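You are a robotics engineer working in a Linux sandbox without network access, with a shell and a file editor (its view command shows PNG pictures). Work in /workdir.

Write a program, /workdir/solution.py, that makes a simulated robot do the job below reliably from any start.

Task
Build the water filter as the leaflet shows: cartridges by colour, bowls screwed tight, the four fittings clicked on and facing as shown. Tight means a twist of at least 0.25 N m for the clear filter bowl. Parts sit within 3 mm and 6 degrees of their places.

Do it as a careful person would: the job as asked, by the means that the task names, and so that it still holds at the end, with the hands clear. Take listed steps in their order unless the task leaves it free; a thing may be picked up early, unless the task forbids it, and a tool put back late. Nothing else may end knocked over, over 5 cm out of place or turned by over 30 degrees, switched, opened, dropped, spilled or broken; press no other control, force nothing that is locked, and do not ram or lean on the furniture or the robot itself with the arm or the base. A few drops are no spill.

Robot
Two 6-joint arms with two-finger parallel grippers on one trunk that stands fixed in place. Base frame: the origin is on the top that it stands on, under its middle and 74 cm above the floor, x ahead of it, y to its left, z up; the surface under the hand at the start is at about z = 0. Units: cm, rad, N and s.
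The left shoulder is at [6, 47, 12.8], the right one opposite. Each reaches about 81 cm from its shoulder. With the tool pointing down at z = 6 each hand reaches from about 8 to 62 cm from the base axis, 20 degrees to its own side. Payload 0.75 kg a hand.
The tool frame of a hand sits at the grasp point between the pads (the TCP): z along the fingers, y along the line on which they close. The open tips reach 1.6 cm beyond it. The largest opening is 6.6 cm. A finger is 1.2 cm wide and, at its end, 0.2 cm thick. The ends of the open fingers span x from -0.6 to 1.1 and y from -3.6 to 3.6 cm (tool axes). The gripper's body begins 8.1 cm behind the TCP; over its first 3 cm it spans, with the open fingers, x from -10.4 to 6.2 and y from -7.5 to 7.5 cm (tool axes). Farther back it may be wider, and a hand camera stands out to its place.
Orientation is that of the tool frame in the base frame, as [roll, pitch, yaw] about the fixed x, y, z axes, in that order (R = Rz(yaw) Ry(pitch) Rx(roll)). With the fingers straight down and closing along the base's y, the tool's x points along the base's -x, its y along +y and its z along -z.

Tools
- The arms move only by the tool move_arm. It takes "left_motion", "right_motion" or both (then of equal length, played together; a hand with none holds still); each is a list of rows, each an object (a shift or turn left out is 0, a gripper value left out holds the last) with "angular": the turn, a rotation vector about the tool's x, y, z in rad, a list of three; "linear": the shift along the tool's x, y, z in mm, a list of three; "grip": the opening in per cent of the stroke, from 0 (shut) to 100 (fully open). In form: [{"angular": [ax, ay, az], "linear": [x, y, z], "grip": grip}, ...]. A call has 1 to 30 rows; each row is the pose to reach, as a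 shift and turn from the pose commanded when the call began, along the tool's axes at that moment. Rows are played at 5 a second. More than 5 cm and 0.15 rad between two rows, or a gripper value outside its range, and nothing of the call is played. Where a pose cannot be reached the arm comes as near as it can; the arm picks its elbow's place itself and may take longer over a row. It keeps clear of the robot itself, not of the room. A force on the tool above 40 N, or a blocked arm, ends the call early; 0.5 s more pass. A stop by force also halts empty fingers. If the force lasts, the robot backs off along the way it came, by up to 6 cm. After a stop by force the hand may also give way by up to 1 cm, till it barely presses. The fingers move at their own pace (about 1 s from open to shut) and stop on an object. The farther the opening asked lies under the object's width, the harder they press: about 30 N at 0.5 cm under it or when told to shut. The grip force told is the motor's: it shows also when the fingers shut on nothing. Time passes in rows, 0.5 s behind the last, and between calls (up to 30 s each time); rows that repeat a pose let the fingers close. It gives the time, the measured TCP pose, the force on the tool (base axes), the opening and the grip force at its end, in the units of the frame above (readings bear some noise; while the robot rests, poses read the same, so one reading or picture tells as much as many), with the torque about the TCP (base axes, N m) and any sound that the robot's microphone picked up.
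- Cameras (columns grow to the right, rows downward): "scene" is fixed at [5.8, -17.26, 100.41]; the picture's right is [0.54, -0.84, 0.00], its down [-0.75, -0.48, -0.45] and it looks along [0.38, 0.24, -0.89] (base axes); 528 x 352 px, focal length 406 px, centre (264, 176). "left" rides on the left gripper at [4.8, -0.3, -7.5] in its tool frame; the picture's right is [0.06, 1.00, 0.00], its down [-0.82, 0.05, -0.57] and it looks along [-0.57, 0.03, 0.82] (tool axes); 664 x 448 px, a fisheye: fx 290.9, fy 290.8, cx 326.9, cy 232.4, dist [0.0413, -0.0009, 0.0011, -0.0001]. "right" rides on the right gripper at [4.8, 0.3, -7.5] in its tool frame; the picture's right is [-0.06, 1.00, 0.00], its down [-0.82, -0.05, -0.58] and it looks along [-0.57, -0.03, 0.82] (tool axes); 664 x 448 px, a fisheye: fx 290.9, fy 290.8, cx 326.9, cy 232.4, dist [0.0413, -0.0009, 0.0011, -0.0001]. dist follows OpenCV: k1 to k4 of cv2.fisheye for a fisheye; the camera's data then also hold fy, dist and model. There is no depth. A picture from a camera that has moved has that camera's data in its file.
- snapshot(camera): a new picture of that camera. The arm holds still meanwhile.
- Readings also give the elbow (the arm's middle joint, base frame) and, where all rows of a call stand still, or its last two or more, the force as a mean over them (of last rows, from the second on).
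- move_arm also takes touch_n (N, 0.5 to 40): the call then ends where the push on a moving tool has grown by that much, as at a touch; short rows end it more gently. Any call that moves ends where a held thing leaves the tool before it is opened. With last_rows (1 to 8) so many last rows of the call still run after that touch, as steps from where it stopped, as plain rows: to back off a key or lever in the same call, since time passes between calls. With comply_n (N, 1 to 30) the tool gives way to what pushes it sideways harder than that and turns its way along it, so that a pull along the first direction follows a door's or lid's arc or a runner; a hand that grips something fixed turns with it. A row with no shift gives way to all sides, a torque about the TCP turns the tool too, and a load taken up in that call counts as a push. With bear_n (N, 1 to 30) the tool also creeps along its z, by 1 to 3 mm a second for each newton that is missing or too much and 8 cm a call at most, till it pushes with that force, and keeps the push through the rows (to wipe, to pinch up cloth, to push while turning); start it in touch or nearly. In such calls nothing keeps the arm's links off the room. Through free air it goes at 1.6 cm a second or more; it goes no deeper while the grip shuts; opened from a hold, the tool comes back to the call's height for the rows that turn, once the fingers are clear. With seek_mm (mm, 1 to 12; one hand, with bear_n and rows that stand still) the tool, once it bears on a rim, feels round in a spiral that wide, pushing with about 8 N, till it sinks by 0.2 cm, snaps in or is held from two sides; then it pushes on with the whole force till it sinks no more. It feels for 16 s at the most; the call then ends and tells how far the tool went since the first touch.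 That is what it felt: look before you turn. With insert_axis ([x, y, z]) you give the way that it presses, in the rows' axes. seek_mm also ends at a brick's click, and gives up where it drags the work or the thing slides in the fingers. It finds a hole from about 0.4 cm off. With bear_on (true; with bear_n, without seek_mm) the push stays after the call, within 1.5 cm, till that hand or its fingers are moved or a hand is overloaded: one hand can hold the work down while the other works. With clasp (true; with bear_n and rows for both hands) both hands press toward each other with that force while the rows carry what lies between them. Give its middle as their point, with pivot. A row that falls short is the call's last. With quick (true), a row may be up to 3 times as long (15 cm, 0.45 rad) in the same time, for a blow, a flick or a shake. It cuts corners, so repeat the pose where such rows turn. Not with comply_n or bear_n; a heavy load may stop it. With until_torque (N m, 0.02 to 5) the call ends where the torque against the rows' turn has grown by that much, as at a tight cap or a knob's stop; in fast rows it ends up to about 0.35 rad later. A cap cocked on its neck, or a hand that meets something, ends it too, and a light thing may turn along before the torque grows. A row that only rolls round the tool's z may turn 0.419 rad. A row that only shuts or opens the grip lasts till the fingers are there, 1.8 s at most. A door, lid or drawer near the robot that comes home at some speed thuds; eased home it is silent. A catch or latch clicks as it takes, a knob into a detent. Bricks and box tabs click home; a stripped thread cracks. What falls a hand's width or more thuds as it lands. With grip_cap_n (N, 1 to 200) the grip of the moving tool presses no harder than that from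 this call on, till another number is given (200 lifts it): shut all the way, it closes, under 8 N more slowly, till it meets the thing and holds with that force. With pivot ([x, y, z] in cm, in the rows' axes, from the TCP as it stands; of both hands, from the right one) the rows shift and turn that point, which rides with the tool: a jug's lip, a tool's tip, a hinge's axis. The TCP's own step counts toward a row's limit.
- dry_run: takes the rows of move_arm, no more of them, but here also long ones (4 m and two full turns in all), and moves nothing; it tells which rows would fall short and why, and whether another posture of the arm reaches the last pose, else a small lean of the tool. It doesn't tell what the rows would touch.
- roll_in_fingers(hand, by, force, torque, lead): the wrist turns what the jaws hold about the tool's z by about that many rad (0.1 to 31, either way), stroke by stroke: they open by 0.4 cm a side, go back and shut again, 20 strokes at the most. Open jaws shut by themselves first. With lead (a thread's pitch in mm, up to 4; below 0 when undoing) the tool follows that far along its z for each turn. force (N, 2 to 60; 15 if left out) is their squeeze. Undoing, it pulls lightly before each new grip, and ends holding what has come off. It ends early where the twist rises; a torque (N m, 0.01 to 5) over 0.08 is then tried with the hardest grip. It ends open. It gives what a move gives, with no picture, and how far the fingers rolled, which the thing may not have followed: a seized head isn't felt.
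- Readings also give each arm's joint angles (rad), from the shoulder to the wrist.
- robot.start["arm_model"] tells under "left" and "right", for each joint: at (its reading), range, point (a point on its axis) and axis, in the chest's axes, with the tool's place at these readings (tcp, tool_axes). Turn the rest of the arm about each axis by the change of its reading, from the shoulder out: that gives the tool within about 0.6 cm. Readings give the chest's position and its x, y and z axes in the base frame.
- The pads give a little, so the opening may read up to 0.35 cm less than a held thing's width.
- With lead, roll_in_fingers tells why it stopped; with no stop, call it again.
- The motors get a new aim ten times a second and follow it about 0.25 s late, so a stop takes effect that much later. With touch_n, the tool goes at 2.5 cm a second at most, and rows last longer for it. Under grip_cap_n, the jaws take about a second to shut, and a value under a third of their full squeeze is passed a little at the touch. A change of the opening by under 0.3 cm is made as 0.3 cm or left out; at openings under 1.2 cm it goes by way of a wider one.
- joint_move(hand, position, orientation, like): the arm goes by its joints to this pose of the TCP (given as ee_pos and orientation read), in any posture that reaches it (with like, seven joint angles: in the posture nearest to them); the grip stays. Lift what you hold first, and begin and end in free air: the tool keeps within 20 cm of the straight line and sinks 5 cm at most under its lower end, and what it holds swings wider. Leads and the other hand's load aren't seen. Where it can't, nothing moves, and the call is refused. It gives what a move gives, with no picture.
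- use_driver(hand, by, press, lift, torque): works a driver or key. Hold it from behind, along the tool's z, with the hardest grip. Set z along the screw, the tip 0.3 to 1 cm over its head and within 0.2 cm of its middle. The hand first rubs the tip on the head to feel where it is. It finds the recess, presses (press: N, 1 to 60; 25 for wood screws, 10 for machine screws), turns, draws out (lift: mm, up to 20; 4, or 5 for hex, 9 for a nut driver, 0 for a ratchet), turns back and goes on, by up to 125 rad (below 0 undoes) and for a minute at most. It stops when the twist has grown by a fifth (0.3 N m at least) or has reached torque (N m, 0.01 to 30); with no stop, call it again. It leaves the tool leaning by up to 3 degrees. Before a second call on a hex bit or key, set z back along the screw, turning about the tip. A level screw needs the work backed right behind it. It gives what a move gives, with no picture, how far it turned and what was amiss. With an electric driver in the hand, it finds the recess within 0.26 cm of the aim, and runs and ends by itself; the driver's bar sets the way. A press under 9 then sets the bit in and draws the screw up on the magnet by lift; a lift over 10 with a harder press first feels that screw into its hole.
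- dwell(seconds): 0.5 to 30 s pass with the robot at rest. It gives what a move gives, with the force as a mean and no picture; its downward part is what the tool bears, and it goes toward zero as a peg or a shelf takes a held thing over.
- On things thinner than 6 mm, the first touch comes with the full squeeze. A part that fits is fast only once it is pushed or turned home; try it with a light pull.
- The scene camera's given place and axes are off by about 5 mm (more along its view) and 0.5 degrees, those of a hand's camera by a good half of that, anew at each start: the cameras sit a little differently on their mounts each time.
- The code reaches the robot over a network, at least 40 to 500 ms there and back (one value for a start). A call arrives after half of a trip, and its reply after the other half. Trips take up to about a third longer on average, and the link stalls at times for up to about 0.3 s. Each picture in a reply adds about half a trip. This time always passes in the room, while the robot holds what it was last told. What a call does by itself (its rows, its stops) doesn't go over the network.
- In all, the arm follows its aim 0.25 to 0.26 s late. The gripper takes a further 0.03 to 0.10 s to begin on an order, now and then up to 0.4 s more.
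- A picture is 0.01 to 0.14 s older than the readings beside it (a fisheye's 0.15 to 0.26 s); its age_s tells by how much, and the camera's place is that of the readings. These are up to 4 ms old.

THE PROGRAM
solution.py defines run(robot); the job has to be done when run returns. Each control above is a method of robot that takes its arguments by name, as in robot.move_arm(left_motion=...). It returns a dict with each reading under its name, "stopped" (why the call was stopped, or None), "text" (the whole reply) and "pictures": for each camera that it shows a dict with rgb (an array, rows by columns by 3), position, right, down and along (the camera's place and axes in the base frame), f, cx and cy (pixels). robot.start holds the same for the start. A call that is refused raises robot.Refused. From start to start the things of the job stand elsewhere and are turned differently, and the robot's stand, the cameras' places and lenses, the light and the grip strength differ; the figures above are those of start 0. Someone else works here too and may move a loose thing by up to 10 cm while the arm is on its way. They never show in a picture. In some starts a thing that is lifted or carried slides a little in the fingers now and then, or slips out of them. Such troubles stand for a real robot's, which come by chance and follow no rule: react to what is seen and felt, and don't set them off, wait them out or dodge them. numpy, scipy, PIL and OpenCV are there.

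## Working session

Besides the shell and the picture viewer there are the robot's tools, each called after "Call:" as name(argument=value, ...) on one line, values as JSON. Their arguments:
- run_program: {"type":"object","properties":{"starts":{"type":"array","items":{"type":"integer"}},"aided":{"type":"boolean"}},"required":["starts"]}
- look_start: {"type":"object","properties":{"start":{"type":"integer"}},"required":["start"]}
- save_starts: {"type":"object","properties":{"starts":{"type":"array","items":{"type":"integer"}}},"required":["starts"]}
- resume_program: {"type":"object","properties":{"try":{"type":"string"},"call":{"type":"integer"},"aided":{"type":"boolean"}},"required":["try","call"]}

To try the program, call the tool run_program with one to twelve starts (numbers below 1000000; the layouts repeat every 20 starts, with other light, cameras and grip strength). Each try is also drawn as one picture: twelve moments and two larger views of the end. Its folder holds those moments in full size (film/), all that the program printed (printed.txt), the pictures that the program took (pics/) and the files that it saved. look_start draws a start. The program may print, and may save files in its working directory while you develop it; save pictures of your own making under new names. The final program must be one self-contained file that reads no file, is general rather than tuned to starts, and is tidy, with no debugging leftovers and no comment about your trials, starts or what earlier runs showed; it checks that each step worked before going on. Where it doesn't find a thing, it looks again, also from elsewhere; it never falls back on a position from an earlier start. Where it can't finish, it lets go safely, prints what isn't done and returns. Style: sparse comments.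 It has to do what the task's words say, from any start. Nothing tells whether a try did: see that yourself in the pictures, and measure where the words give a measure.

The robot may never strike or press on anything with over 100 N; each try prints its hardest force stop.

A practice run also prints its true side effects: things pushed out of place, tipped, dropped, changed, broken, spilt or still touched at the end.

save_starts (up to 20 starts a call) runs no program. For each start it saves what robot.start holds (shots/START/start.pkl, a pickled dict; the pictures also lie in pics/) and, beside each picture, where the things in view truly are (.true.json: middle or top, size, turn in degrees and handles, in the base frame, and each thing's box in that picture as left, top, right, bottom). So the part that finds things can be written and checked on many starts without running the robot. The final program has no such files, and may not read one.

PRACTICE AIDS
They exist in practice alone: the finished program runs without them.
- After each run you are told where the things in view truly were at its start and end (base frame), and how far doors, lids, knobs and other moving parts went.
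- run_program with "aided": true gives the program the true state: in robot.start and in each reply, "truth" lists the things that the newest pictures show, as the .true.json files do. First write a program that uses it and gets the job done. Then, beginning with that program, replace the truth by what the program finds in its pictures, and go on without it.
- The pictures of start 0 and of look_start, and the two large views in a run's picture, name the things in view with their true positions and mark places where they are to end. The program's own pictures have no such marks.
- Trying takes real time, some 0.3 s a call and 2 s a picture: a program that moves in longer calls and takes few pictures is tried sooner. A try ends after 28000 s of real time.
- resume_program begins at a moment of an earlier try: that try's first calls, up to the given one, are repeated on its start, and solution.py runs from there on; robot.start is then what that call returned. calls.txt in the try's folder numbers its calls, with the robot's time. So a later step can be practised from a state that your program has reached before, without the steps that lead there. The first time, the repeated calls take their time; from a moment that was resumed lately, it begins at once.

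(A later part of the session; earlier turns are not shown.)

Call:
run_program(starts=[34,35,39,40,23,24,25,26,27,28,29,30], aided=true)

```text
start 34: the program ran to its end; ended at 458 s after 215 calls; force stops 0; side effects: none; picture: runs/042_start34/film.png
truly, at the start (base frame, cm): water filter base middle [39.2, -2.4, 3.3], turned -93.0 degrees; red seal ring middle [28.0, 31.7, 2.0], turned -93.0 degrees; yellow filter cartridge middle [44.1, 23.4, 4.9], turned -93.0 degrees; blue end plug middle [36.5, 31.3, 2.3], turned -93.0 degrees; red seal ring middle [27.6, 24.3, 2.0], turned -93.0 degrees; black filter cartridge middle [44.5, 30.9, 4.9], turned -93.0 degrees; blue end plug middle [36.1, 23.8, 2.3], turned -93.0 degrees; red seal ring middle [27.2, 16.8, 2.0], turned -93.0 degrees; green filter cartridge middle [43.7, 15.9, 4.9], turned -93.0 degrees; blue end plug middle [35.7, 16.3, 2.3], turned -93.0 degrees; clear filter bowl middle [41.1, -22.5, 5.8], turned -93.0 degrees; clear filter bowl middle [40.6, -32.5, 5.8], turned -93.0 degrees; clear filter bowl middle [31.4, -35.5, 5.8], turned -93.0 degrees; grey inlet elbow middle [26.7, 7.1, 2.6], turned -93.0 degrees; filter gauge middle [26.2, -2.7, 3.7], turned -93.0 degrees; red filter lever middle [25.8, -11.2, 2.5], turned -93.0 degrees
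truly, at the end (base frame, cm): water filter base middle [39.2, -2.4, 3.3], turned -93.0 degrees; red seal ring middle [28.0, 31.7, 2.0], turned -93.0 degrees; yellow filter cartridge middle [44.1, 23.4, 4.9], turned -93.0 degrees; blue end plug middle [36.5, 31.3, 2.3], turned -93.0 degrees; red seal ring middle [27.6, 24.3, 2.0], turned -93.0 degrees; black filter cartridge middle [44.5, 30.9, 4.9], turned -93.0 degrees; blue end plug middle [36.1, 23.8, 2.3], turned -93.0 degrees; red seal ring middle [27.2, 16.8, 2.0], turned -93.0 degrees; green filter cartridge middle [43.7, 15.9, 4.9], turned -93.0 degrees; blue end plug middle [35.7, 16.3, 2.3], turned -93.0 degrees; clear filter bowl middle [41.1, -11.1, 8.8], turned 116.0 degrees; clear filter bowl middle [40.6, -32.5, 5.8], turned -93.0 degrees; clear filter bowl middle [31.4, -35.5, 5.8], turned -93.0 degrees; grey inlet elbow middle [26.7, 7.1, 2.6], turned -93.0 degrees; filter gauge middle [26.1, -2.7, 3.7], turned -93.0 degrees; red filter lever middle [25.8, -11.2, 2.5], turned -93.0 degrees
Trying again: the bowl is not where it was.
calls 215 pics 57 real 890

start 35: the program ran to its end; ended at 433 s after 190 calls; force stops 0; side effects: none; picture: runs/042_start35/film.png
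truly, at the start (base frame, cm): water filter base middle [35.2, -3.8, 3.3], turned -87.0 degrees; red seal ring middle [20.7, 29.1, 2.0], turned -87.0 degrees; yellow filter cartridge middle [37.5, 22.3, 4.9], turned -87.0 degrees; blue end plug middle [29.2, 29.4, 2.3], turned -87.0 degrees; red seal ring middle [21.0, 21.6, 2.0], turned -87.0 degrees; black filter cartridge middle [37.2, 29.8, 4.9], turned -87.0 degrees; blue end plug middle [29.5, 22.0, 2.3], turned -87.0 degrees; red seal ring middle [21.4, 14.1, 2.0], turned -87.0 degrees; green filter cartridge middle [37.8, 14.8, 4.9], turned -87.0 degrees; blue end plug middle [29.8, 14.5, 2.3], turned -87.0 degrees; clear filter bowl middle [39.1, -23.7, 5.8], turned -87.0 degrees; clear filter bowl middle [39.5, -33.7, 5.8], turned -87.0 degrees; clear filter bowl middle [30.7, -37.6, 5.8], turned -87.0 degrees; grey inlet elbow middle [21.8, 4.4, 2.6], turned -87.0 degrees; filter gauge middle [22.2, -5.4, 3.7], turned -87.0 degrees; red filter lever middle [22.7, -13.9, 2.5], turned -87.0 degrees
truly, at the end (base frame, cm): water filter base middle [35.2, -3.8, 3.3], turned -87.0 degrees; red seal ring middle [20.7, 29.1, 2.0], turned -87.0 degrees; yellow filter cartridge middle [37.5, 22.3, 4.9], turned -87.0 degrees; blue end plug middle [29.2, 29.4, 2.3], turned -87.0 degrees; red seal ring middle [21.0, 21.6, 2.0], turned -87.0 degrees; black filter cartridge middle [37.2, 29.8, 4.9], turned -87.0 degrees; blue end plug middle [29.5, 22.0, 2.3], turned -87.0 degrees; red seal ring middle [21.4, 14.1, 2.0], turned -87.0 degrees; green filter cartridge middle [37.8, 14.8, 4.9], turned -87.0 degrees; blue end plug middle [29.8, 14.5, 2.3], turned -87.0 degrees; clear filter bowl middle [38.0,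 -12.3, 8.8], turned 93.0 degrees; clear filter bowl middle [39.5, -33.6, 5.8], turned -87.0 degrees; clear filter bowl middle [30.7, -37.6, 5.8], turned -87.0 degrees; grey inlet elbow middle [21.8, 4.4, 2.6], turned -87.0 degrees; filter gauge middle [22.2, -5.4, 3.7], turned -87.0 degrees; red filter lever middle [22.7, -13.9, 2.5], turned -87.0 degrees
calls 190 pics 50 real 858

start 39: the program ran to its end; ended at 422 s after 183 calls; force stops 0; side effects: none; picture: runs/042_start39/film.png
truly, at the start (base frame, cm): water filter base middle [41.3, -2.3, 3.3], turned -91.0 degrees; red seal ring middle [29.0, 31.5, 2.0], turned -91.0 degrees; yellow filter cartridge middle [45.4, 23.6, 4.9], turned -91.0 degrees; blue end plug middle [37.5, 31.3, 2.3], turned -91.0 degrees; red seal ring middle [28.9, 24.0, 2.0], turned -91.0 degrees; black filter cartridge middle [45.5, 31.1, 4.9], turned -91.0 degrees; blue end plug middle [37.4, 23.8, 2.3], turned -91.0 degrees; red seal ring middle [28.7, 16.5, 2.0], turned -91.0 degrees; green filter cartridge middle [45.2, 16.1, 4.9], turned -91.0 degrees; blue end plug middle [37.2, 16.3, 2.3], turned -91.0 degrees; clear filter bowl middle [43.9, -22.3, 5.8], turned -91.0 degrees; clear filter bowl middle [43.7, -32.3, 5.8], turned -91.0 degrees; clear filter bowl middle [34.7, -35.7, 5.8], turned -91.0 degrees; grey inlet elbow middle [28.5, 6.8, 2.6], turned -91.0 degrees; filter gauge middle [28.3, -3.0, 3.7], turned -91.0 degrees; red filter lever middle [28.3, -11.5, 2.5], turned -91.0 degrees
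truly, at the end (base frame, cm): water filter base middle [41.3, -2.3, 3.3], turned -91.0 degrees; red seal ring middle [29.0, 31.5, 2.0], turned -91.0 degrees; yellow filter cartridge middle [45.4, 23.6, 4.9], turned -91.0 degrees; blue end plug middle [37.5, 31.3, 2.3], turned -91.0 degrees; red seal ring middle [28.9, 24.0, 2.0], turned -91.0 degrees; black filter cartridge middle [45.5, 31.1, 4.9], turned -91.0 degrees; blue end plug middle [37.4, 23.8, 2.3], turned -91.0 degrees; red seal ring middle [28.7, 16.5, 2.0], turned -91.0 degrees; green filter cartridge middle [45.2, 16.1, 4.9], turned -91.0 degrees; blue end plug middle [37.2, 16.3, 2.3], turned -91.0 degrees; clear filter bowl middle [43.6, -11.0, 8.8], turned 94.0 degrees; clear filter bowl middle [43.7, -32.3, 5.8], turned -91.0 degrees; clear filter bowl middle [34.7, -35.7, 5.8], turned -91.0 degrees; grey inlet elbow middle [28.5, 6.8, 2.6], turned -91.0 degrees; filter gauge middle [28.3, -3.0, 3.7], turned -91.0 degrees; red filter lever middle [28.3, -11.5, 2.5], turned -91.0 degrees
calls 183 pics 49 real 821

start 40: the program crashed; ended at 0 s after 0 calls; force stops 0; side effects: none; picture: runs/042_start40/film.png
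truly, at the start (base frame, cm): water filter base middle [40.4, -2.5, 3.3], turned -89.0 degrees; red seal ring middle [26.7, 30.7, 2.0], turned -89.0 degrees; yellow filter cartridge middle [43.3, 23.6, 4.9], turned -89.0 degrees; blue end plug middle [35.2, 30.9, 2.3], turned -89.0 degrees; red seal ring middle [26.8, 23.2, 2.0], turned -89.0 degrees; black filter cartridge middle [43.2, 31.1, 4.9], turned -89.0 degrees; blue end plug middle [35.3, 23.4, 2.3], turned -89.0 degrees; red seal ring middle [27.0, 15.7, 2.0], turned -89.0 degrees; green filter cartridge middle [43.5, 16.1, 4.9], turned -89.0 degrees; blue end plug middle [35.5, 15.9, 2.3], turned -89.0 degrees; clear filter bowl middle [43.8, -22.4, 5.8], turned -89.0 degrees; clear filter bowl middle [44.1, -32.4, 5.8], turned -89.0 degrees; clear filter bowl middle [35.1, -36.1, 5.8], turned -89.0 degrees; grey inlet elbow middle [27.2, 6.0, 2.6], turned -89.0 degrees; filter gauge middle [27.4, -3.8, 3.7], turned -89.0 degrees; red filter lever middle [27.7, -12.3, 2.5], turned -89.0 degrees
truly, at the end (base frame, cm): water filter base middle [40.4, -2.5, 3.3], turned -89.0 degrees; red seal ring middle [26.7, 30.7, 2.0], turned -89.0 degrees; yellow filter cartridge middle [43.3, 23.6, 4.9], turned -89.0 degrees; blue end plug middle [35.2, 30.9, 2.3], turned -89.0 degrees; red seal ring middle [26.8, 23.2, 2.0], turned -89.0 degrees; black filter cartridge middle [43.2, 31.1, 4.9], turned -89.0 degrees; blue end plug middle [35.3, 23.4, 2.3], turned -89.0 degrees; red seal ring middle [27.0, 15.7, 2.0], turned -89.0 degrees; green filter cartridge middle [43.5, 16.1, 4.9], turned -89.0 degrees; blue end plug middle [35.5, 15.9, 2.3], turned -89.0 degrees; clear filter bowl middle [43.8,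 -22.4, 5.8], turned -89.0 degrees; clear filter bowl middle [44.1, -32.4, 5.8], turned -89.0 degrees; clear filter bowl middle [35.1, -36.1, 5.8], turned -89.0 degrees; grey inlet elbow middle [27.2, 6.0, 2.6], turned -89.0 degrees; filter gauge middle [27.4, -3.8, 3.7], turned -89.0 degrees; red filter lever middle [27.7, -12.3, 2.5], turned -89.0 degrees
Traceback (most recent call last):
  File "solution.py", line 1950, in run
    plan=PLAN[which(robot)]; STEPS[:]=[STEPS[k] for k,_ in plan]; whats=[w for _,w in plan]
         ~~~~^^^^^^^^^^^^^^
KeyError: 18

start 23: the program crashed; ended at 0 s after 0 calls; force stops 0; side effects: none; picture: runs/042_start23/film.png
truly, at the start (base frame, cm): water filter base middle [34.3, -3.6, 3.3], turned -90.0 degrees; red seal ring middle [21.4, 30.0, 2.0], turned -90.0 degrees; yellow filter cartridge middle [37.8, 22.4, 4.9], turned -90.0 degrees; blue end plug middle [29.9, 29.9, 2.3], turned -90.0 degrees; red seal ring middle [21.3, 22.5, 2.0], turned -90.0 degrees; black filter cartridge middle [37.9, 29.9, 4.9], turned -90.0 degrees; blue end plug middle [29.8, 22.4, 2.3], turned -90.0 degrees; red seal ring middle [21.3, 15.0, 2.0], turned -90.0 degrees; green filter cartridge middle [37.8, 14.9, 4.9], turned -90.0 degrees; blue end plug middle [29.8, 14.9, 2.3], turned -90.0 degrees; clear filter bowl middle [37.3, -23.6, 5.8], turned -90.0 degrees; clear filter bowl middle [37.3, -33.6, 5.8], turned -90.0 degrees; clear filter bowl middle [28.3, -37.1, 5.8], turned -90.0 degrees; grey inlet elbow middle [21.3, 5.3, 2.6], turned -90.0 degrees; filter gauge middle [21.3, -4.5, 3.7], turned -90.0 degrees; red filter lever middle [21.4, -13.0, 2.5], turned -90.0 degrees
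truly, at the end (base frame, cm): water filter base middle [34.3, -3.6, 3.3], turned -90.0 degrees; red seal ring middle [21.4, 30.0, 2.0], turned -90.0 degrees; yellow filter cartridge middle [37.8, 22.4, 4.9], turned -90.0 degrees; blue end plug middle [29.9, 29.9, 2.3], turned -90.0 degrees; red seal ring middle [21.3, 22.5, 2.0], turned -90.0 degrees; black filter cartridge middle [37.9, 29.9, 4.9], turned -90.0 degrees; blue end plug middle [29.8, 22.4, 2.3], turned -90.0 degrees; red seal ring middle [21.3, 15.0, 2.0], turned -90.0 degrees; green filter cartridge middle [37.8, 14.9, 4.9], turned -90.0 degrees; blue end plug middle [29.8, 14.9, 2.3], turned -90.0 degrees; clear filter bowl middle [37.3, -23.6, 5.8], turned -90.0 degrees; clear filter bowl middle [37.3, -33.6, 5.8], turned -90.0 degrees; clear filter bowl middle [28.3, -37.1, 5.8], turned -90.0 degrees; grey inlet elbow middle [21.3, 5.3, 2.6], turned -90.0 degrees; filter gauge middle [21.3, -4.5, 3.7], turned -90.0 degrees; red filter lever middle [21.4, -13.0, 2.5], turned -90.0 degrees
Traceback (most recent call last):
  File "solution.py", line 1950, in run
    plan=PLAN[which(robot)]; STEPS[:]=[STEPS[k] for k,_ in plan]; whats=[w for _,w in plan]
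         ~~~~^^^^^^^^^^^^^^
KeyError: 16

start 24: the program ran to its end; ended at 463 s after 224 calls; force stops 0; side effects: none; picture: runs/042_start24/film.png
truly, at the start (base frame, cm): water filter base middle [39.9, 0.3, 3.3], turned -92.0 degrees; red seal ring middle [28.1, 34.2, 2.0], turned -92.0 degrees; yellow filter cartridge middle [44.3, 26.1, 4.9], turned -92.0 degrees; blue end plug middle [36.6, 33.9, 2.3], turned -92.0 degrees; red seal ring middle [27.8, 26.7, 2.0], turned -92.0 degrees; black filter cartridge middle [44.6, 33.6, 4.9], turned -92.0 degrees; blue end plug middle [36.3, 26.4, 2.3], turned -92.0 degrees; red seal ring middle [27.5, 19.2, 2.0], turned -92.0 degrees; green filter cartridge middle [44.0, 18.6, 4.9], turned -92.0 degrees; blue end plug middle [36.0, 18.9, 2.3], turned -92.0 degrees; clear filter bowl middle [42.2, -19.8, 5.8], turned -92.0 degrees; clear filter bowl middle [41.9, -29.8, 5.8], turned -92.0 degrees; clear filter bowl middle [32.7, -33.0, 5.8], turned -92.0 degrees; grey inlet elbow middle [27.2, 9.5, 2.6], turned -92.0 degrees; filter gauge middle [26.9, -0.3, 3.7], turned -92.0 degrees; red filter lever middle [26.7, -8.8, 2.5], turned -92.0 degrees
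truly, at the end (base frame, cm): water filter base middle [39.9, 0.3, 3.3], turned -92.0 degrees; red seal ring middle [28.1, 34.2, 2.0], turned -92.0 degrees; yellow filter cartridge middle [42.5, 8.8, 7.5], turned -102.0 degrees; blue end plug middle [36.6, 33.9, 2.3], turned -92.0 degrees; red seal ring middle [27.8, 26.7, 2.0], turned -92.0 degrees; black filter cartridge middle [44.6, 33.6, 4.9], turned -92.0 degrees; blue end plug middle [42.5, 8.9, 11.6], turned -102.0 degrees; red seal ring middle [27.5, 19.2, 2.0], turned -92.0 degrees; green filter cartridge middle [41.9, -8.4, 7.5], turned -142.0 degrees; blue end plug middle [41.9, -8.5, 11.6], turned 169.0 degrees; clear filter bowl middle [42.2, -19.8, 5.8], turned -92.0 degrees; clear filter bowl middle [41.9, -29.8, 5.8], turned -92.0 degrees; clear filter bowl middle [32.7, -33.0, 5.8], turned -92.0 degrees; grey inlet elbow middle [27.2, 9.5, 2.6], turned -92.0 degrees; filter gauge middle [26.9, -0.3, 3.7], turned -92.0 degrees; red filter lever middle [26.7, -8.8, 2.5], turned -92.0 degrees
Trying again: test drop of end plug.
calls 224 pics 73 real 802

start 25: the program crashed; ended at 0 s after 0 calls; force stops 0; side effects: none; picture: runs/042_start25/film.png
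truly, at the start (base frame, cm): water filter base middle [35.9, -3.4, 3.3], turned -89.0 degrees; red seal ring middle [22.0, 29.7, 2.0], turned -89.0 degrees; yellow filter cartridge middle [38.7, 22.6, 4.9], turned -89.0 degrees; blue end plug middle [30.5, 29.9, 2.3], turned -89.0 degrees; red seal ring middle [22.2, 22.2, 2.0], turned -89.0 degrees; black filter cartridge middle [38.5, 30.1, 4.9], turned -89.0 degrees; blue end plug middle [30.7, 22.4, 2.3], turned -89.0 degrees; red seal ring middle [22.4, 14.7, 2.0], turned -89.0 degrees; green filter cartridge middle [38.9, 15.1, 4.9], turned -89.0 degrees; blue end plug middle [30.9, 14.9, 2.3], turned -89.0 degrees; clear filter bowl middle [39.4, -23.4, 5.8], turned -89.0 degrees; clear filter bowl middle [39.6, -33.4, 5.8], turned -89.0 degrees; clear filter bowl middle [30.7, -37.1, 5.8], turned -89.0 degrees; grey inlet elbow middle [22.7, 5.0, 2.6], turned -89.0 degrees; filter gauge middle [22.9, -4.8, 3.7], turned -89.0 degrees; red filter lever middle [23.2, -13.3, 2.5], turned -89.0 degrees
truly, at the end (base frame, cm): water filter base middle [35.9, -3.4, 3.3], turned -89.0 degrees; red seal ring middle [22.0, 29.7, 2.0], turned -89.0 degrees; yellow filter cartridge middle [38.7, 22.6, 4.9], turned -89.0 degrees; blue end plug middle [30.5, 29.9, 2.3], turned -89.0 degrees; red seal ring middle [22.2, 22.2, 2.0], turned -89.0 degrees; black filter cartridge middle [38.5, 30.1, 4.9], turned -89.0 degrees; blue end plug middle [30.7, 22.4, 2.3], turned -89.0 degrees; red seal ring middle [22.4, 14.7, 2.0], turned -89.0 degrees; green filter cartridge middle [38.9, 15.1, 4.9], turned -89.0 degrees; blue end plug middle [30.9, 14.9, 2.3], turned -89.0 degrees; clear filter bowl middle [39.4,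 -23.4, 5.8], turned -89.0 degrees; clear filter bowl middle [39.6, -33.4, 5.8], turned -89.0 degrees; clear filter bowl middle [30.7, -37.1, 5.8], turned -89.0 degrees; grey inlet elbow middle [22.7, 5.0, 2.6], turned -89.0 degrees; filter gauge middle [22.9, -4.8, 3.7], turned -89.0 degrees; red filter lever middle [23.2, -13.3, 2.5], turned -89.0 degrees
Traceback (most recent call last):
  File "solution.py", line 1950, in run
    plan=PLAN[which(robot)]; STEPS[:]=[STEPS[k] for k,_ in plan]; whats=[w for _,w in plan]
         ~~~~^^^^^^^^^^^^^^
KeyError: 12

start 26: the program ran to its end; ended at 411 s after 192 calls; force stops 0; side effects: none; picture: runs/042_start26/film.png
truly, at the start (base frame, cm): water filter base middle [39.8, -0.4, 3.3], turned -91.0 degrees; red seal ring middle [27.7, 33.5, 2.0], turned -91.0 degrees; yellow filter cartridge middle [44.0, 25.5, 4.9], turned -91.0 degrees; blue end plug middle [36.2, 33.2, 2.3], turned -91.0 degrees; red seal ring middle [27.5, 26.0, 2.0], turned -91.0 degrees; black filter cartridge middle [44.2, 33.0, 4.9], turned -91.0 degrees; blue end plug middle [36.0, 25.7, 2.3], turned -91.0 degrees; red seal ring middle [27.3, 18.5, 2.0], turned -91.0 degrees; green filter cartridge middle [43.8, 18.0, 4.9], turned -91.0 degrees; blue end plug middle [35.8, 18.2, 2.3], turned -91.0 degrees; clear filter bowl middle [42.3, -20.4, 5.8], turned -91.0 degrees; clear filter bowl middle [42.1, -30.4, 5.8], turned -91.0 degrees; clear filter bowl middle [33.0, -33.7, 5.8], turned -91.0 degrees; grey inlet elbow middle [27.1, 8.8, 2.6], turned -91.0 degrees; filter gauge middle [26.8, -1.0, 3.7], turned -91.0 degrees; red filter lever middle [26.7, -9.5, 2.5], turned -91.0 degrees
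truly, at the end (base frame, cm): water filter base middle [39.8, -0.4, 3.3], turned -91.0 degrees; red seal ring middle [27.7, 33.5, 2.0], turned -91.0 degrees; yellow filter cartridge middle [42.4, 8.2, 7.5], turned -86.0 degrees; blue end plug middle [36.2, 33.2, 2.3], turned -91.0 degrees; red seal ring middle [27.5, 26.0, 2.0], turned -91.0 degrees; black filter cartridge middle [42.2, -0.4, 7.5], turned -123.0 degrees; blue end plug middle [42.4, 8.2, 11.6], turned -111.0 degrees; red seal ring middle [27.3, 18.5, 2.0], turned -91.0 degrees; green filter cartridge middle [43.8, 18.0, 4.9], turned -91.0 degrees; blue end plug middle [42.2, -0.3, 11.6], turned -128.0 degrees; clear filter bowl middle [42.3, -20.4, 5.8], turned -91.0 degrees; clear filter bowl middle [42.1, -30.4, 5.8], turned -91.0 degrees; clear filter bowl middle [33.0, -33.7, 5.8], turned -91.0 degrees; grey inlet elbow middle [27.1, 8.8, 2.6], turned -91.0 degrees; filter gauge middle [26.8, -1.0, 3.7], turned -91.0 degrees; red filter lever middle [26.7, -9.5, 2.5], turned -91.0 degrees
Trying again: test drop of end plug.
calls 192 pics 66 real 734

start 27: the program ran to its end; ended at 406 s after 194 calls; force stops 0; side effects: none; picture: runs/042_start27/film.png
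truly, at the start (base frame, cm): water filter base middle [34.7, -3.4, 3.3], turned -88.0 degrees; red seal ring middle [20.8, 29.7, 2.0], turned -88.0 degrees; yellow filter cartridge middle [37.5, 22.7, 4.9], turned -88.0 degrees; blue end plug middle [29.3, 29.9, 2.3], turned -88.0 degrees; red seal ring middle [21.0, 22.2, 2.0], turned -88.0 degrees; black filter cartridge middle [37.3, 30.2, 4.9], turned -88.0 degrees; blue end plug middle [29.5, 22.4, 2.3], turned -88.0 degrees; red seal ring middle [21.2, 14.7, 2.0], turned -88.0 degrees; green filter cartridge middle [37.7, 15.2, 4.9], turned -88.0 degrees; blue end plug middle [29.7, 14.9, 2.3], turned -88.0 degrees; clear filter bowl middle [38.3, -23.3, 5.8], turned -88.0 degrees; clear filter bowl middle [38.6, -33.3, 5.8], turned -88.0 degrees; clear filter bowl middle [29.7, -37.1, 5.8], turned -88.0 degrees; grey inlet elbow middle [21.5, 5.0, 2.6], turned -88.0 degrees; filter gauge middle [21.8, -4.8, 3.7], turned -88.0 degrees; red filter lever middle [22.1, -13.3, 2.5], turned -88.0 degrees
truly, at the end (base frame, cm): water filter base middle [34.7, -3.5, 3.3], turned -88.0 degrees; red seal ring middle [20.8, 29.7, 2.0], turned -88.0 degrees; yellow filter cartridge middle [37.5, 22.7, 4.9], turned -88.0 degrees; blue end plug middle [29.3, 29.9, 2.3], turned -88.0 degrees; red seal ring middle [21.0, 22.2, 2.0], turned -88.0 degrees; black filter cartridge middle [37.3, 30.2, 4.9], turned -88.0 degrees; blue end plug middle [29.5, 22.4, 2.3], turned -88.0 degrees; red seal ring middle [21.2, 14.7, 2.0], turned -88.0 degrees; green filter cartridge middle [37.7, 15.2, 4.9], turned -88.0 degrees; blue end plug middle [29.7, 14.9, 2.3], turned -88.0 degrees; clear filter bowl middle [37.4,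 -12.0, 8.8], turned 78.0 degrees; clear filter bowl middle [38.6, -33.3, 5.8], turned -88.0 degrees; clear filter bowl middle [29.7, -37.1, 5.8], turned -88.0 degrees; grey inlet elbow middle [21.5, 5.0, 2.6], turned -88.0 degrees; filter gauge middle [21.8, -4.8, 3.7], turned -88.0 degrees; red filter lever middle [22.1, -13.3, 2.5], turned -88.0 degrees
calls 194 pics 50 real 783

start 28: the program crashed; ended at 0 s after 0 calls; force stops 0; side effects: none; picture: runs/042_start28/film.png
truly, at the start (base frame, cm): water filter base middle [35.0, -4.5, 3.3], turned -88.0 degrees; red seal ring middle [21.1, 28.6, 2.0], turned -88.0 degrees; yellow filter cartridge middle [37.8, 21.6, 4.9], turned -88.0 degrees; blue end plug middle [29.6, 28.9, 2.3], turned -88.0 degrees; red seal ring middle [21.3, 21.1, 2.0], turned -88.0 degrees; black filter cartridge middle [37.6, 29.1, 4.9], turned -88.0 degrees; blue end plug middle [29.8, 21.4, 2.3], turned -88.0 degrees; red seal ring middle [21.5, 13.6, 2.0], turned -88.0 degrees; green filter cartridge middle [38.0, 14.1, 4.9], turned -88.0 degrees; blue end plug middle [30.0, 13.9, 2.3], turned -88.0 degrees; clear filter bowl middle [38.6, -24.4, 5.8], turned -88.0 degrees; clear filter bowl middle [38.8, -34.4, 5.8], turned -88.0 degrees; clear filter bowl middle [29.9, -38.2, 5.8], turned -88.0 degrees; grey inlet elbow middle [21.8, 3.9, 2.6], turned -88.0 degrees; filter gauge middle [22.1, -5.9, 3.7], turned -88.0 degrees; red filter lever middle [22.4, -14.4, 2.5], turned -88.0 degrees
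truly, at the end (base frame, cm): water filter base middle [35.0, -4.5, 3.3], turned -88.0 degrees; red seal ring middle [21.1, 28.6, 2.0], turned -88.0 degrees; yellow filter cartridge middle [37.8, 21.6, 4.9], turned -88.0 degrees; blue end plug middle [29.6, 28.9, 2.3], turned -88.0 degrees; red seal ring middle [21.3, 21.1, 2.0], turned -88.0 degrees; black filter cartridge middle [37.6, 29.1, 4.9], turned -88.0 degrees; blue end plug middle [29.8, 21.4, 2.3], turned -88.0 degrees; red seal ring middle [21.5, 13.6, 2.0], turned -88.0 degrees; green filter cartridge middle [38.0, 14.1, 4.9], turned -88.0 degrees; blue end plug middle [30.0, 13.9, 2.3], turned -88.0 degrees; clear filter bowl middle [38.6, -24.4, 5.8], turned -88.0 degrees; clear filter bowl middle [38.8, -34.4, 5.8], turned -88.0 degrees; clear filter bowl middle [29.9, -38.2, 5.8], turned -88.0 degrees; grey inlet elbow middle [21.8, 3.9, 2.6], turned -88.0 degrees; filter gauge middle [22.1, -5.9, 3.7], turned -88.0 degrees; red filter lever middle [22.4, -14.4, 2.5], turned -88.0 degrees
Traceback (most recent call last):
  File "solution.py", line 1950, in run
    plan=PLAN[which(robot)]; STEPS[:]=[STEPS[k] for k,_ in plan]; whats=[w for _,w in plan]
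         ~~~~^^^^^^^^^^^^^^
KeyError: 12

start 29: the program crashed; ended at 0 s after 0 calls; force stops 0; side effects: none; picture: runs/042_start29/film.png
truly, at the start (base frame, cm): water filter base middle [31.4, 0.5, 3.3], turned -89.0 degrees; red seal ring middle [18.1, 33.8, 2.0], turned -89.0 degrees; yellow filter cartridge middle [34.6, 26.5, 4.9], turned -89.0 degrees; blue end plug middle [26.6, 33.9, 2.3], turned -89.0 degrees; red seal ring middle [18.1, 26.3, 2.0], turned -89.0 degrees; black filter cartridge middle [34.6, 34.0, 4.9], turned -89.0 degrees; blue end plug middle [26.6, 26.4, 2.3], turned -89.0 degrees; red seal ring middle [18.2, 18.8, 2.0], turned -89.0 degrees; green filter cartridge middle [34.7, 19.0, 4.9], turned -89.0 degrees; blue end plug middle [26.7, 18.9, 2.3], turned -89.0 degrees; clear filter bowl middle [34.6, -19.5, 5.8], turned -89.0 degrees; clear filter bowl middle [34.8, -29.5, 5.8], turned -89.0 degrees; clear filter bowl middle [25.8, -33.1, 5.8], turned -89.0 degrees; grey inlet elbow middle [18.3, 9.1, 2.6], turned -89.0 degrees; filter gauge middle [18.4, -0.7, 3.7], turned -89.0 degrees; red filter lever middle [18.6, -9.2, 2.5], turned -89.0 degrees
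truly, at the end (base frame, cm): water filter base middle [31.4, 0.5, 3.3], turned -89.0 degrees; red seal ring middle [18.1, 33.8, 2.0], turned -89.0 degrees; yellow filter cartridge middle [34.6, 26.5, 4.9], turned -89.0 degrees; blue end plug middle [26.6, 33.9, 2.3], turned -89.0 degrees; red seal ring middle [18.1, 26.3, 2.0], turned -89.0 degrees; black filter cartridge middle [34.6, 34.0, 4.9], turned -89.0 degrees; blue end plug middle [26.6, 26.4, 2.3], turned -89.0 degrees; red seal ring middle [18.2, 18.8, 2.0], turned -89.0 degrees; green filter cartridge middle [34.7, 19.0, 4.9], turned -89.0 degrees; blue end plug middle [26.7, 18.9, 2.3], turned -89.0 degrees; clear filter bowl middle [34.6, -19.5, 5.8], turned -89.0 degrees; clear filter bowl middle [34.8, -29.5, 5.8], turned -89.0 degrees; clear filter bowl middle [25.8, -33.1, 5.8], turned -89.0 degrees; grey inlet elbow middle [18.3, 9.1, 2.6], turned -89.0 degrees; filter gauge middle [18.4, -0.7, 3.7], turned -89.0 degrees; red filter lever middle [18.6, -9.2, 2.5], turned -89.0 degrees
Traceback (most recent call last):
  File "solution.py", line 1950, in run
    plan=PLAN[which(robot)]; STEPS[:]=[STEPS[k] for k,_ in plan]; whats=[w for _,w in plan]
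         ~~~~^^^^^^^^^^^^^^
KeyError: 11

start 30: the program ran to its end; ended at 417 s after 234 calls; force stops 0; side effects: none; picture: runs/042_start30/film.png
truly, at the start (base frame, cm): water filter base middle [39.5, 1.4, 3.3], turned -91.0 degrees; red seal ring middle [27.2, 35.2, 2.0], turned -91.0 degrees; yellow filter cartridge middle [43.6, 27.3, 4.9], turned -91.0 degrees; blue end plug middle [35.7, 35.0, 2.3], turned -91.0 degrees; red seal ring middle [27.1, 27.7, 2.0], turned -91.0 degrees; black filter cartridge middle [43.7, 34.8, 4.9], turned -91.0 degrees; blue end plug middle [35.6, 27.5, 2.3], turned -91.0 degrees; red seal ring middle [26.9, 20.2, 2.0], turned -91.0 degrees; green filter cartridge middle [43.4, 19.8, 4.9], turned -91.0 degrees; blue end plug middle [35.4, 20.0, 2.3], turned -91.0 degrees; clear filter bowl middle [42.1, -18.6, 5.8], turned -91.0 degrees; clear filter bowl middle [41.9, -28.6, 5.8], turned -91.0 degrees; clear filter bowl middle [32.8, -31.9, 5.8], turned -91.0 degrees; grey inlet elbow middle [26.7, 10.5, 2.6], turned -91.0 degrees; filter gauge middle [26.5, 0.7, 3.7], turned -91.0 degrees; red filter lever middle [26.4, -7.8, 2.5], turned -91.0 degrees
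truly, at the end (base frame, cm): water filter base middle [39.5, 1.4, 3.3], turned -91.0 degrees; red seal ring middle [27.2, 35.2, 2.0], turned -91.0 degrees; yellow filter cartridge middle [42.1, 9.9, 7.5], turned -92.0 degrees; blue end plug middle [42.1, 9.9, 11.6], turned -91.0 degrees; red seal ring middle [27.1, 27.7, 2.0], turned -91.0 degrees; black filter cartridge middle [41.9, 1.4, 7.5], turned -123.0 degrees; blue end plug middle [41.9, 1.4, 11.6], turned -121.0 degrees; red seal ring middle [26.9, 20.2, 2.0], turned -91.0 degrees; green filter cartridge middle [41.8, -7.2, 7.5], turned -142.0 degrees; blue end plug middle [41.7, -7.1, 11.7], turned -131.0 degrees; clear filter bowl middle [42.1, -18.6, 5.8], turned -91.0 degrees; clear filter bowl middle [41.9, -28.6, 5.8], turned -91.0 degrees; clear filter bowl middle [32.8, -31.9, 5.8], turned -91.0 degrees; grey inlet elbow middle [26.7, 10.5, 2.6], turned -91.0 degrees; filter gauge middle [26.5, 0.7, 3.7], turned -91.0 degrees; red filter lever middle [26.4, -7.8, 2.5], turned -91.0 degrees
calls 234 pics 80 real 753
```

```bash
cd /workdir; for s in 34 35 39 27; do echo $s; grep -E "REVIEW spout|snap$|!!| face " runs/042_start$s/log.txt | cut -c1-130; done; for s in 24 26 30; do echo $s; awk '/PLACE end plug/{p=1} /REVIEW end plug/{print; p=0} p' runs/042_start$s/log.txt | grep -E "offset|press|REVIEW|straighten" | uniq | sed -E 's/\(.blue end plug.,//; s/\((left|right) \[[^]]*\]t[0-9]*h[-0-9]*//' | cut -c1-110 | awk '/press/{q=1} q{print} /REVIEW/{q=0}'; done; ls runs/041_start34/pics | head -4
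```

```text
34
!! 45 pick: Trouble the bowl is not where it was
176 REVIEW spout [-0.28 -0.06  0.06] tilt 1.3 yaw 1.5 truth None base [39.16 -2.14 -2.89] [('water filter base', [39.2, -2.4, 3.3]
189 REVIEW spout [-0.26 -0.09  0.07] tilt 1.2 yaw 2.3 truth None base [39.16 -2.14 -2.89] [('water filter base', [39.2, -2.4, 3.3]
200 REVIEW spout [-0.26 -0.07  0.1 ] tilt 1.1 yaw 1.9 truth None base [39.16 -2.13 -2.88] [('water filter base', [39.2, -2.4, 3.3]
200 face (spout[ 33.91 -13.56   3.7 ]t1h-1 [ -4.41 -11.6    2.6 ]t0h-0) -> None
  # 208 [16.5s 442] move_arm 13  [33.89, -13.63, 7.5] F [3.3, 3.2, -0.8] T [0.26, -0.11, 0.02] o 0.98 2.5  heard: snap
211 REVIEW spout [0.12 0.04 0.15] tilt 0.9 yaw 4.8 truth None base [39.17 -2.13 -2.89] [('water filter base', [39.2, -2.4, 3.3], -
35
173 REVIEW spout [-0.23 -0.01  0.23] tilt 1.1 yaw 0.6 truth None base [34.89 -3.56  2.99] [('water filter base', [35.2, -3.8, 3.3]
173 face (spout[ 30.86 -15.4    3.83]t1h4 [ -4.41 -11.6    2.6 ]t0h-0) -> None
  # 183 [17.9s 415] move_arm 13  [31.02, -15.51, 7.34] F [-0.1, -0.7, -2.2] T [0.28, -0.17, 0.03] o 0.97 3.0  heard: snap
186 REVIEW spout [ 0.01 -0.02  0.  ] tilt 0.4 yaw 0.9 truth None base [34.89 -3.55  3.  ] [('water filter base', [35.2, -3.8, 3.3]
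39
167 REVIEW spout [-0.23 -0.04  0.33] tilt 1.0 yaw 0.7 truth None base [41.46 -2.09 -0.8 ] [('water filter base', [41.3, -2.3, 3.3]
167 face (spout[ 36.66 -13.66   3.93]t1h-0 [ -4.41 -11.6    2.6 ]t0h-0) -> None
  # 176 [17.8s 404] move_arm 13  [36.52, -14.19, 7.59] F [3.7, 3.7, 1.1] T [0.05, 0.01, -0.02] o 0.96 2.6  heard: snap
179 REVIEW spout [0.11 0.01 0.2 ] tilt 0.7 yaw 1.3 truth None base [41.46 -2.08 -0.8 ] [('water filter base', [41.3, -2.3, 3.3], -
27
179 REVIEW spout [-0.23 -0.04  0.23] tilt 0.9 yaw 0.1 truth None base [35.05 -3.28  1.66] [('water filter base', [34.7, -3.5, 3.3]
179 face (spout[ 30.74 -15.05   3.83]t1h2 [ -4.41 -11.6    2.6 ]t0h-0) -> None
  # 187 [18.2s 389] move_arm 13  [30.66, -15.25, 7.56] F [0.9, 1.6, 0.5] T [-0.01, -0.02, 0.03] o 0.98 2.5  heard: snap
190 REVIEW spout [-0.01 -0.08  0.09] tilt 0.2 yaw -0.4 truth None base [35.06 -3.27  1.66] [('water filter base', [34.7, -3.5, 3.3
24
153 press ([29.55  4.56  4.25]t177h37 3) -> True
172 offset ) -> [-0.11  0.02  2.19]
176 offset ) -> [-0.01 -0.1   1.48]
181 offset ) -> [-0.02  0.03  0.59]
182 press ([41.51 -8.87 13.66]t165h7 6) -> True
183 offset ) -> [-0.04  0.03  0.39]
184 press ([41.49 -8.87 13.65]t164h7 12) -> True
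185 offset ) -> [-0.14 -0.08  0.02]
186 press ([41.47 -8.89 13.66]t164h7 20) -> True
187 offset ) -> [-0.12 -0.08 -0.03]
188 press ([41.49 -8.88 13.66]t164h7 6) -> True
189 offset ) -> [-0.05 -0.05 -0.04]
189 straighten ) -> None
189 offset ) -> [-0.05 -0.05 -0.04]
192 REVIEW end plug [ 0.02  0.06 -0.03] tilt 0.4 yaw -0.1 truth  [41.8, -8.5, 11.6], 169.0, 1) base [39.48 -0.
212 press ([42.35  8.28 13.65]t165h-12 6) -> True
213 offset ) -> [-0.04  0.06  0.17]
214 press ([42.33  8.29 13.66]t165h-12 12) -> True
215 offset ) -> [ 0.04  0.01 -0.04]
216 press ([42.34  8.29 13.66]t165h-12 20) -> True
217 offset ) -> [-0.04  0.07 -0.01]
217 straighten ) -> None
217 offset ) -> [-0.04  0.07 -0.01]
220 REVIEW end plug [-0.04  0.04 -0.01] tilt 0.3 yaw -0.0 truth  [42.5, 8.9, 11.6], -102.0, 1) base [39.44 -0.
26
126 press ([42.56  0.11 13.64]t150h-41 6) -> True
127 offset ) -> [ 0.07 -0.04  0.4 ]
128 press ([42.54  0.1  13.65]t150h-41 12) -> True
129 offset ) -> [0.   0.04 0.16]
130 press ([42.55  0.09 13.63]t150h-41 20) -> True
131 offset ) -> [-0.06  0.12  0.15]
132 press ([42.59  0.05 13.67]t152h-41 6) -> True
133 offset ) -> [0.02 0.04 0.13]
133 straighten ) -> None
133 offset ) -> [0.02 0.04 0.13]
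134 press ([42.59  0.06 13.62]t152h-41 28) -> True
135 offset ) -> [ 0.02  0.01 -0.02]
135 straighten ) -> None
135 offset ) -> [ 0.02  0.01 -0.02]
138 REVIEW end plug [ 0.01  0.02 -0.01] tilt 1.1 yaw 0.5 truth  [42.2, -0.4, 11.6], -128.0, 1) base [40.36 -0.
180 press ([42.96  8.51 13.54]t163h-11 6) -> True
181 offset ) -> [0.01 0.01 0.25]
182 press ([42.96  8.54 13.55]t164h-11 12) -> True
183 offset ) -> [ 0.04 -0.01  0.24]
184 press ([42.99  8.53 13.55]t164h-11 20) -> True
185 offset ) -> [ 0.01  0.04 -0.02]
185 straighten ) -> None
185 offset ) -> [ 0.01  0.04 -0.02]
188 REVIEW end plug [ 0.02  0.02 -0.02] tilt 0.6 yaw -0.2 truth  [42.4, 8.2, 11.6], -111.0, 0) base [40.36  0.
30
160 press ([41.47 -6.47 13.62]t135h-41 6) -> True
161 offset ) -> [ 0.01 -0.04  0.41]
162 press ([41.47 -6.47 13.61]t135h-41 12) -> True
163 offset ) -> [-0.04 -0.    0.23]
164 press ([41.48 -6.47 13.6 ]t135h-41 20) -> True
165 offset ) -> [ 0.01 -0.04  0.15]
165 straighten ) -> None
165 offset ) -> [ 0.01 -0.04  0.15]
166 press ([41.51 -6.5  13.59]t137h-41 28) -> True
167 offset ) -> [ 0.02 -0.    0.06]
167 straighten ) -> None
167 offset ) -> [ 0.02 -0.    0.06]
170 REVIEW end plug [-0.02  0.    0.07] tilt 3.1 yaw 0.8 truth  [41.7, -7.1, 11.7], -131.0, 4) base [39.69  1.
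194 press ([41.99  1.8  13.69]t154h-30 6) -> True
195 offset ) -> [-0.06  0.01  0.3 ]
196 press ([41.99  1.8  13.68]t153h-30 12) -> True
197 offset ) -> [-0.09  0.07  0.3 ]
198 press ([42.01  1.8  13.69]t154h-30 20) -> True
199 offset ) -> [-0.05  0.04  0.  ]
199 straighten ) -> None
199 offset ) -> [-0.05  0.04  0.  ]
202 REVIEW end plug [-0.02  0.   -0.01] tilt 0.2 yaw -0.0 truth  [41.9, 1.4, 11.6], -121.0, 0) base [39.7   1.
222 press ([42.5  10.33 13.5 ]t170h-1 6) -> True
223 offset ) -> [-0.04  0.03  0.09]
224 press ([42.48 10.33 13.54]t169h-1 12) -> True
225 offset ) -> [-0.01  0.01  0.02]
226 press ([42.48 10.33 13.53]t169h-1 20) -> True
227 offset ) -> [-0.01 -0.    0.02]
227 straighten ) -> None
227 offset ) -> [-0.01 -0.    0.02]
230 REVIEW end plug [-0.   -0.03 -0.  ] tilt 0.2 yaw 0.3 truth  [42.1, 9.9, 11.6], -91.0, 0) base [39.68  1.77
000_left.json
000_left.png
000_right.json
000_right.png
```

```bash
cd /workdir; sed -n '/176 REVIEW spout/,/211 REVIEW/p' runs/042_start34/log.txt | cut -c1-200 | grep -v "fit .* base"; python3 dev/show.py 042_start34 173 176 180 189 192 200 204 211 -s 0.6 -c 4 -p
```

```text
176 REVIEW spout [-0.28 -0.06  0.06] tilt 1.3 yaw 1.5 truth None base [39.16 -2.14 -2.89] [('water filter base', [39.2, -2.4, 3.3], -93.0, 0)]
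176 advance (spout[ 33.88 -13.55   3.66]t1h-1 [ -4.41 -11.6    2.6 ]t0h-0) -> False
  # 177 [1.4s 392] move_arm 4  [33.81, -13.91, 17.52] F [-2.0, -0.5, -2.9] T [0.19, -0.14, -0.02] o 2.77 0.0  
177 travel (right [ 33.59 -13.49  17.5 ]t175h179) -> None
  # 178 [1.0s 392] snapshot right 48
  # 179 [0.9s 393] joint_move 0 {'hand': 'right'} [33.77, -13.78, 17.69] F [-7.4, -10.1, -4.3] T [0.07, -0.03, 0.04] o 2.77 0.0  
  # 180 [0.7s 394] joint_move 0 {'hand': 'right'} [33.76, -13.79, 17.74] F [0.0, 0.7, -1.2] T [-0.06, 0.02, 0.02] o 2.77 0.1  
180 settle ([ 33.59 -13.5   17.5 ]t175h179 0.15 [0.45 0.   1.51]) -> True
  # 181 [3.7s 398] move_arm 18  [33.7, -13.7, 8.57] F [-1.2, -1.0, -2.2] T [0.16, -0.17, 0.06] o 2.77 0.0  
  # 182 [1.2s 398] snapshot right 49
  # 183 [1.0s 399] joint_move 0 {'hand': 'right'} [33.82, -13.65, 8.11] F [0.1, 0.8, 3.9] T [-0.16, 0.1, -0.06] o 2.77 0.0  
  # 184 [0.8s 400] joint_move 0 {'hand': 'right'} [33.78, -13.69, 8.05] F [-3.0, -4.4, -3.0] T [0.16, -0.14, 0.03] o 2.77 0.1  
184 settle ([ 33.59 -13.5    7.92]t175h179 0.06 [0.45 0.   1.51]) -> True
184 touch (spout[ 33.88 -13.55   3.66]t1h-1 [ -4.41 -11.6    5.  ] 2.70 0.03) -> (right fn)
  # 185 [7.9s 402] move_arm 3 {'grip_cap_n': 15} [33.81, -13.64, 8.1] F [-3.5, -3.8, -0.8] T [0.19, -0.15, 0.02] o 0.89 19.2  
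  # 186 [7.1s 403] move_arm 4  [33.85, -13.62, 8.27] F [-1.8, -3.2, 0.8] T [-0.03, -0.06, 0.0] o 0.89 19.0  
  # 187 [3.3s 405] move_arm 3 {'grip_cap_n': 200} [33.86, -13.6, 8.29] F [-1.6, -2.2, -1.6] T [-0.05, -0.03, -0.01] o 2.69 0.0  
  # 188 [4.2s 409] move_arm 18  [33.98, -13.74, 17.86] F [-1.1, -0.2, 0.0] T [-0.21, 0.14, -0.03] o 2.69 0.0  
  # 189 [1.0s 409] snapshot right 50
      fit 189 spout 0.72 103 |x|=1.6 [-1.03 -0.75  0.38 -0.28  0.64  0.49]
189 REVIEW spout [-0.26 -0.09  0.07] tilt 1.2 yaw 2.3 truth None base [39.16 -2.14 -2.89] [('water filter base', [39.2, -2.4, 3.3], -93.0, 0)]
  # 190 [1.6s 411] move_arm 4  [33.95, -13.68, 17.69] F [1.8, 4.2, 0.9] T [-0.05, -0.01, -0.02] o 2.69 0.0  
190 travel (right [ 33.6  -13.5   17.51]t175h179) -> None
  # 191 [1.4s 411] snapshot right 51
191 settle ([ 33.59 -13.5   17.51]t175h179 0.15 [0.45 0.   1.51]) -> True
  # 192 [3.8s 415] move_arm 18  [33.68, -13.67, 8.47] F [-0.4, 1.0, -1.8] T [-0.04, 0.01, -0.08] o 2.69 0.0  
  # 193 [0.9s 415] snapshot right 52
  # 194 [0.8s 416] joint_move 0 {'hand': 'right'} [33.79, -13.64, 8.2] F [0.5, 2.9, 4.3] T [-0.2, 0.11, -0.03] o 2.69 0.0  
  # 195 [0.7s 417] joint_move 0 {'hand': 'right'} [33.8, -13.71, 8.15] F [-0.8, -1.3, -2.4] T [0.14, -0.14, 0.01] o 2.69 0.0  
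195 settle ([ 33.6  -13.5    7.92]t175h179 0.06 [0.45 0.   1.51]) -> True
195 touch (spout[ 33.91 -13.58   3.67]t1h-1 [ -4.41 -11.6    5.  ] 2.70 0.04) -> (right fn)
  # 196 [7.3s 419] move_arm 3 {'grip_cap_n': 15} [33.8, -13.67, 8.17] F [1.6, 3.0, -0.1] T [-0.27, 0.13, 0.05] o 0.89 21.1  
  # 197 [7.6s 421] move_arm 4  [33.84, -13.67, 8.22] F [-2.7, -4.0, 0.5] T [0.25, -0.18, 0.01] o 0.89 21.5  
  # 198 [8.4s 423] move_arm 3 {'grip_cap_n': 200} [33.84, -13.65, 8.24] F [-2.7, -4.2, -1.6] T [0.15, -0.16, -0.01] o 2.69 0.1  
  # 199 [3.3s 427] move_arm 18  [33.85, -13.79, 17.78] F [-0.1, 0.1, 0.0] T [-0.16, 0.08, -0.01] o 2.69 0.0  
  # 200 [0.9s 427] snapshot right 53
      fit 200 spout 0.67 96 |x|=1.6 [-0.99 -0.83  0.47 -0.03  0.65  0.42]
200 REVIEW spout [-0.26 -0.07  0.1 ] tilt 1.1 yaw 1.9 truth None base [39.16 -2.13 -2.88] [('water filter base', [39.2, -2.4, 3.3], -93.0, 0)]
200 face (spout[ 33.91 -13.56   3.7 ]t1h-1 [ -4.41 -11.6    2.6 ]t0h-0) -> None
  # 201 [1.5s 429] move_arm 4  [33.76, -13.74, 17.69] F [0.3, 1.0, -2.0] T [0.1, -0.17, 0.05] o 2.69 0.0  
201 travel (right [ 33.6  -13.47  17.54]t175h177) -> None
  # 202 [0.8s 429] snapshot right 54
202 settle ([ 33.6  -13.47  17.54]t175h177 0.15 [0.45 0.   1.51]) -> True
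  # 203 [3.7s 434] move_arm 18  [33.76, -13.57, 8.38] F [2.5, 3.7, -1.6] T [0.04, -0.05, 0.01] o 2.69 0.2  
  # 204 [1.1s 434] snapshot right 55
  # 205 [0.9s 435] joint_move 0 {'hand': 'right'} [33.76, -13.57, 7.95] F [-1.1, -0.1, 3.0] T [-0.03, 0.02, -0.02] o 2.69 0.0  
  # 206 [0.8s 435] joint_move 0 {'hand': 'right'} [33.75, -13.61, 7.9] F [-3.2, -4.1, -3.0] T [0.19, -0.14, 0.05] o 2.69 0.1  
206 settle ([ 33.6  -13.47   7.82]t175h177 0.06 [0.45 0.   1.51]) -> True
206 touch (spout[ 33.91 -13.56   3.7 ]t1h-1 [ -4.41 -11.6    4.9 ] 2.70) -> (right fn)
  # 207 [10.4s 438] move_arm 3 {'grip_cap_n': 1} [33.78, -13.59, 7.94] F [-2.4, -2.5, -0.5] T [0.13, -0.15, 0.02] o 0.96 3.9  
  # 208 [16.5s 442] move_arm 13  [33.89, -13.63, 7.5] F [3.3, 3.2, -0.8] T [0.26, -0.11, 0.02] o 0.98 2.5  heard: snap
208 press ([ 33.6  -13.47   7.37]t175h177 14) -> True
  # 209 [2.7s 443] move_arm 3 {'grip_cap_n': 200} [33.85, -13.68, 7.53] F [0.1, -1.6, -3.3] T [0.14, -0.17, 0.04] o 2.78 0.1  
  # 210 [3.8s 447] move_arm 19  [33.93, -13.73, 17.89] F [2.9, 2.5, 0.5] T [-0.15, 0.06, -0.05] o 2.78 0.0  
  # 211 [0.8s 447] snapshot right 56
      fit 211 spout 0.67 98 |x|=2.0 [ 0.52 -1.47  0.44  0.45 -0.25  1.03]
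211 REVIEW spout [0.12 0.04 0.15] tilt 0.9 yaw 4.8 truth None base [39.17 -2.13 -2.89] [('water filter base', [39.2, -2.4, 3.3], -93.0, 0)]
```

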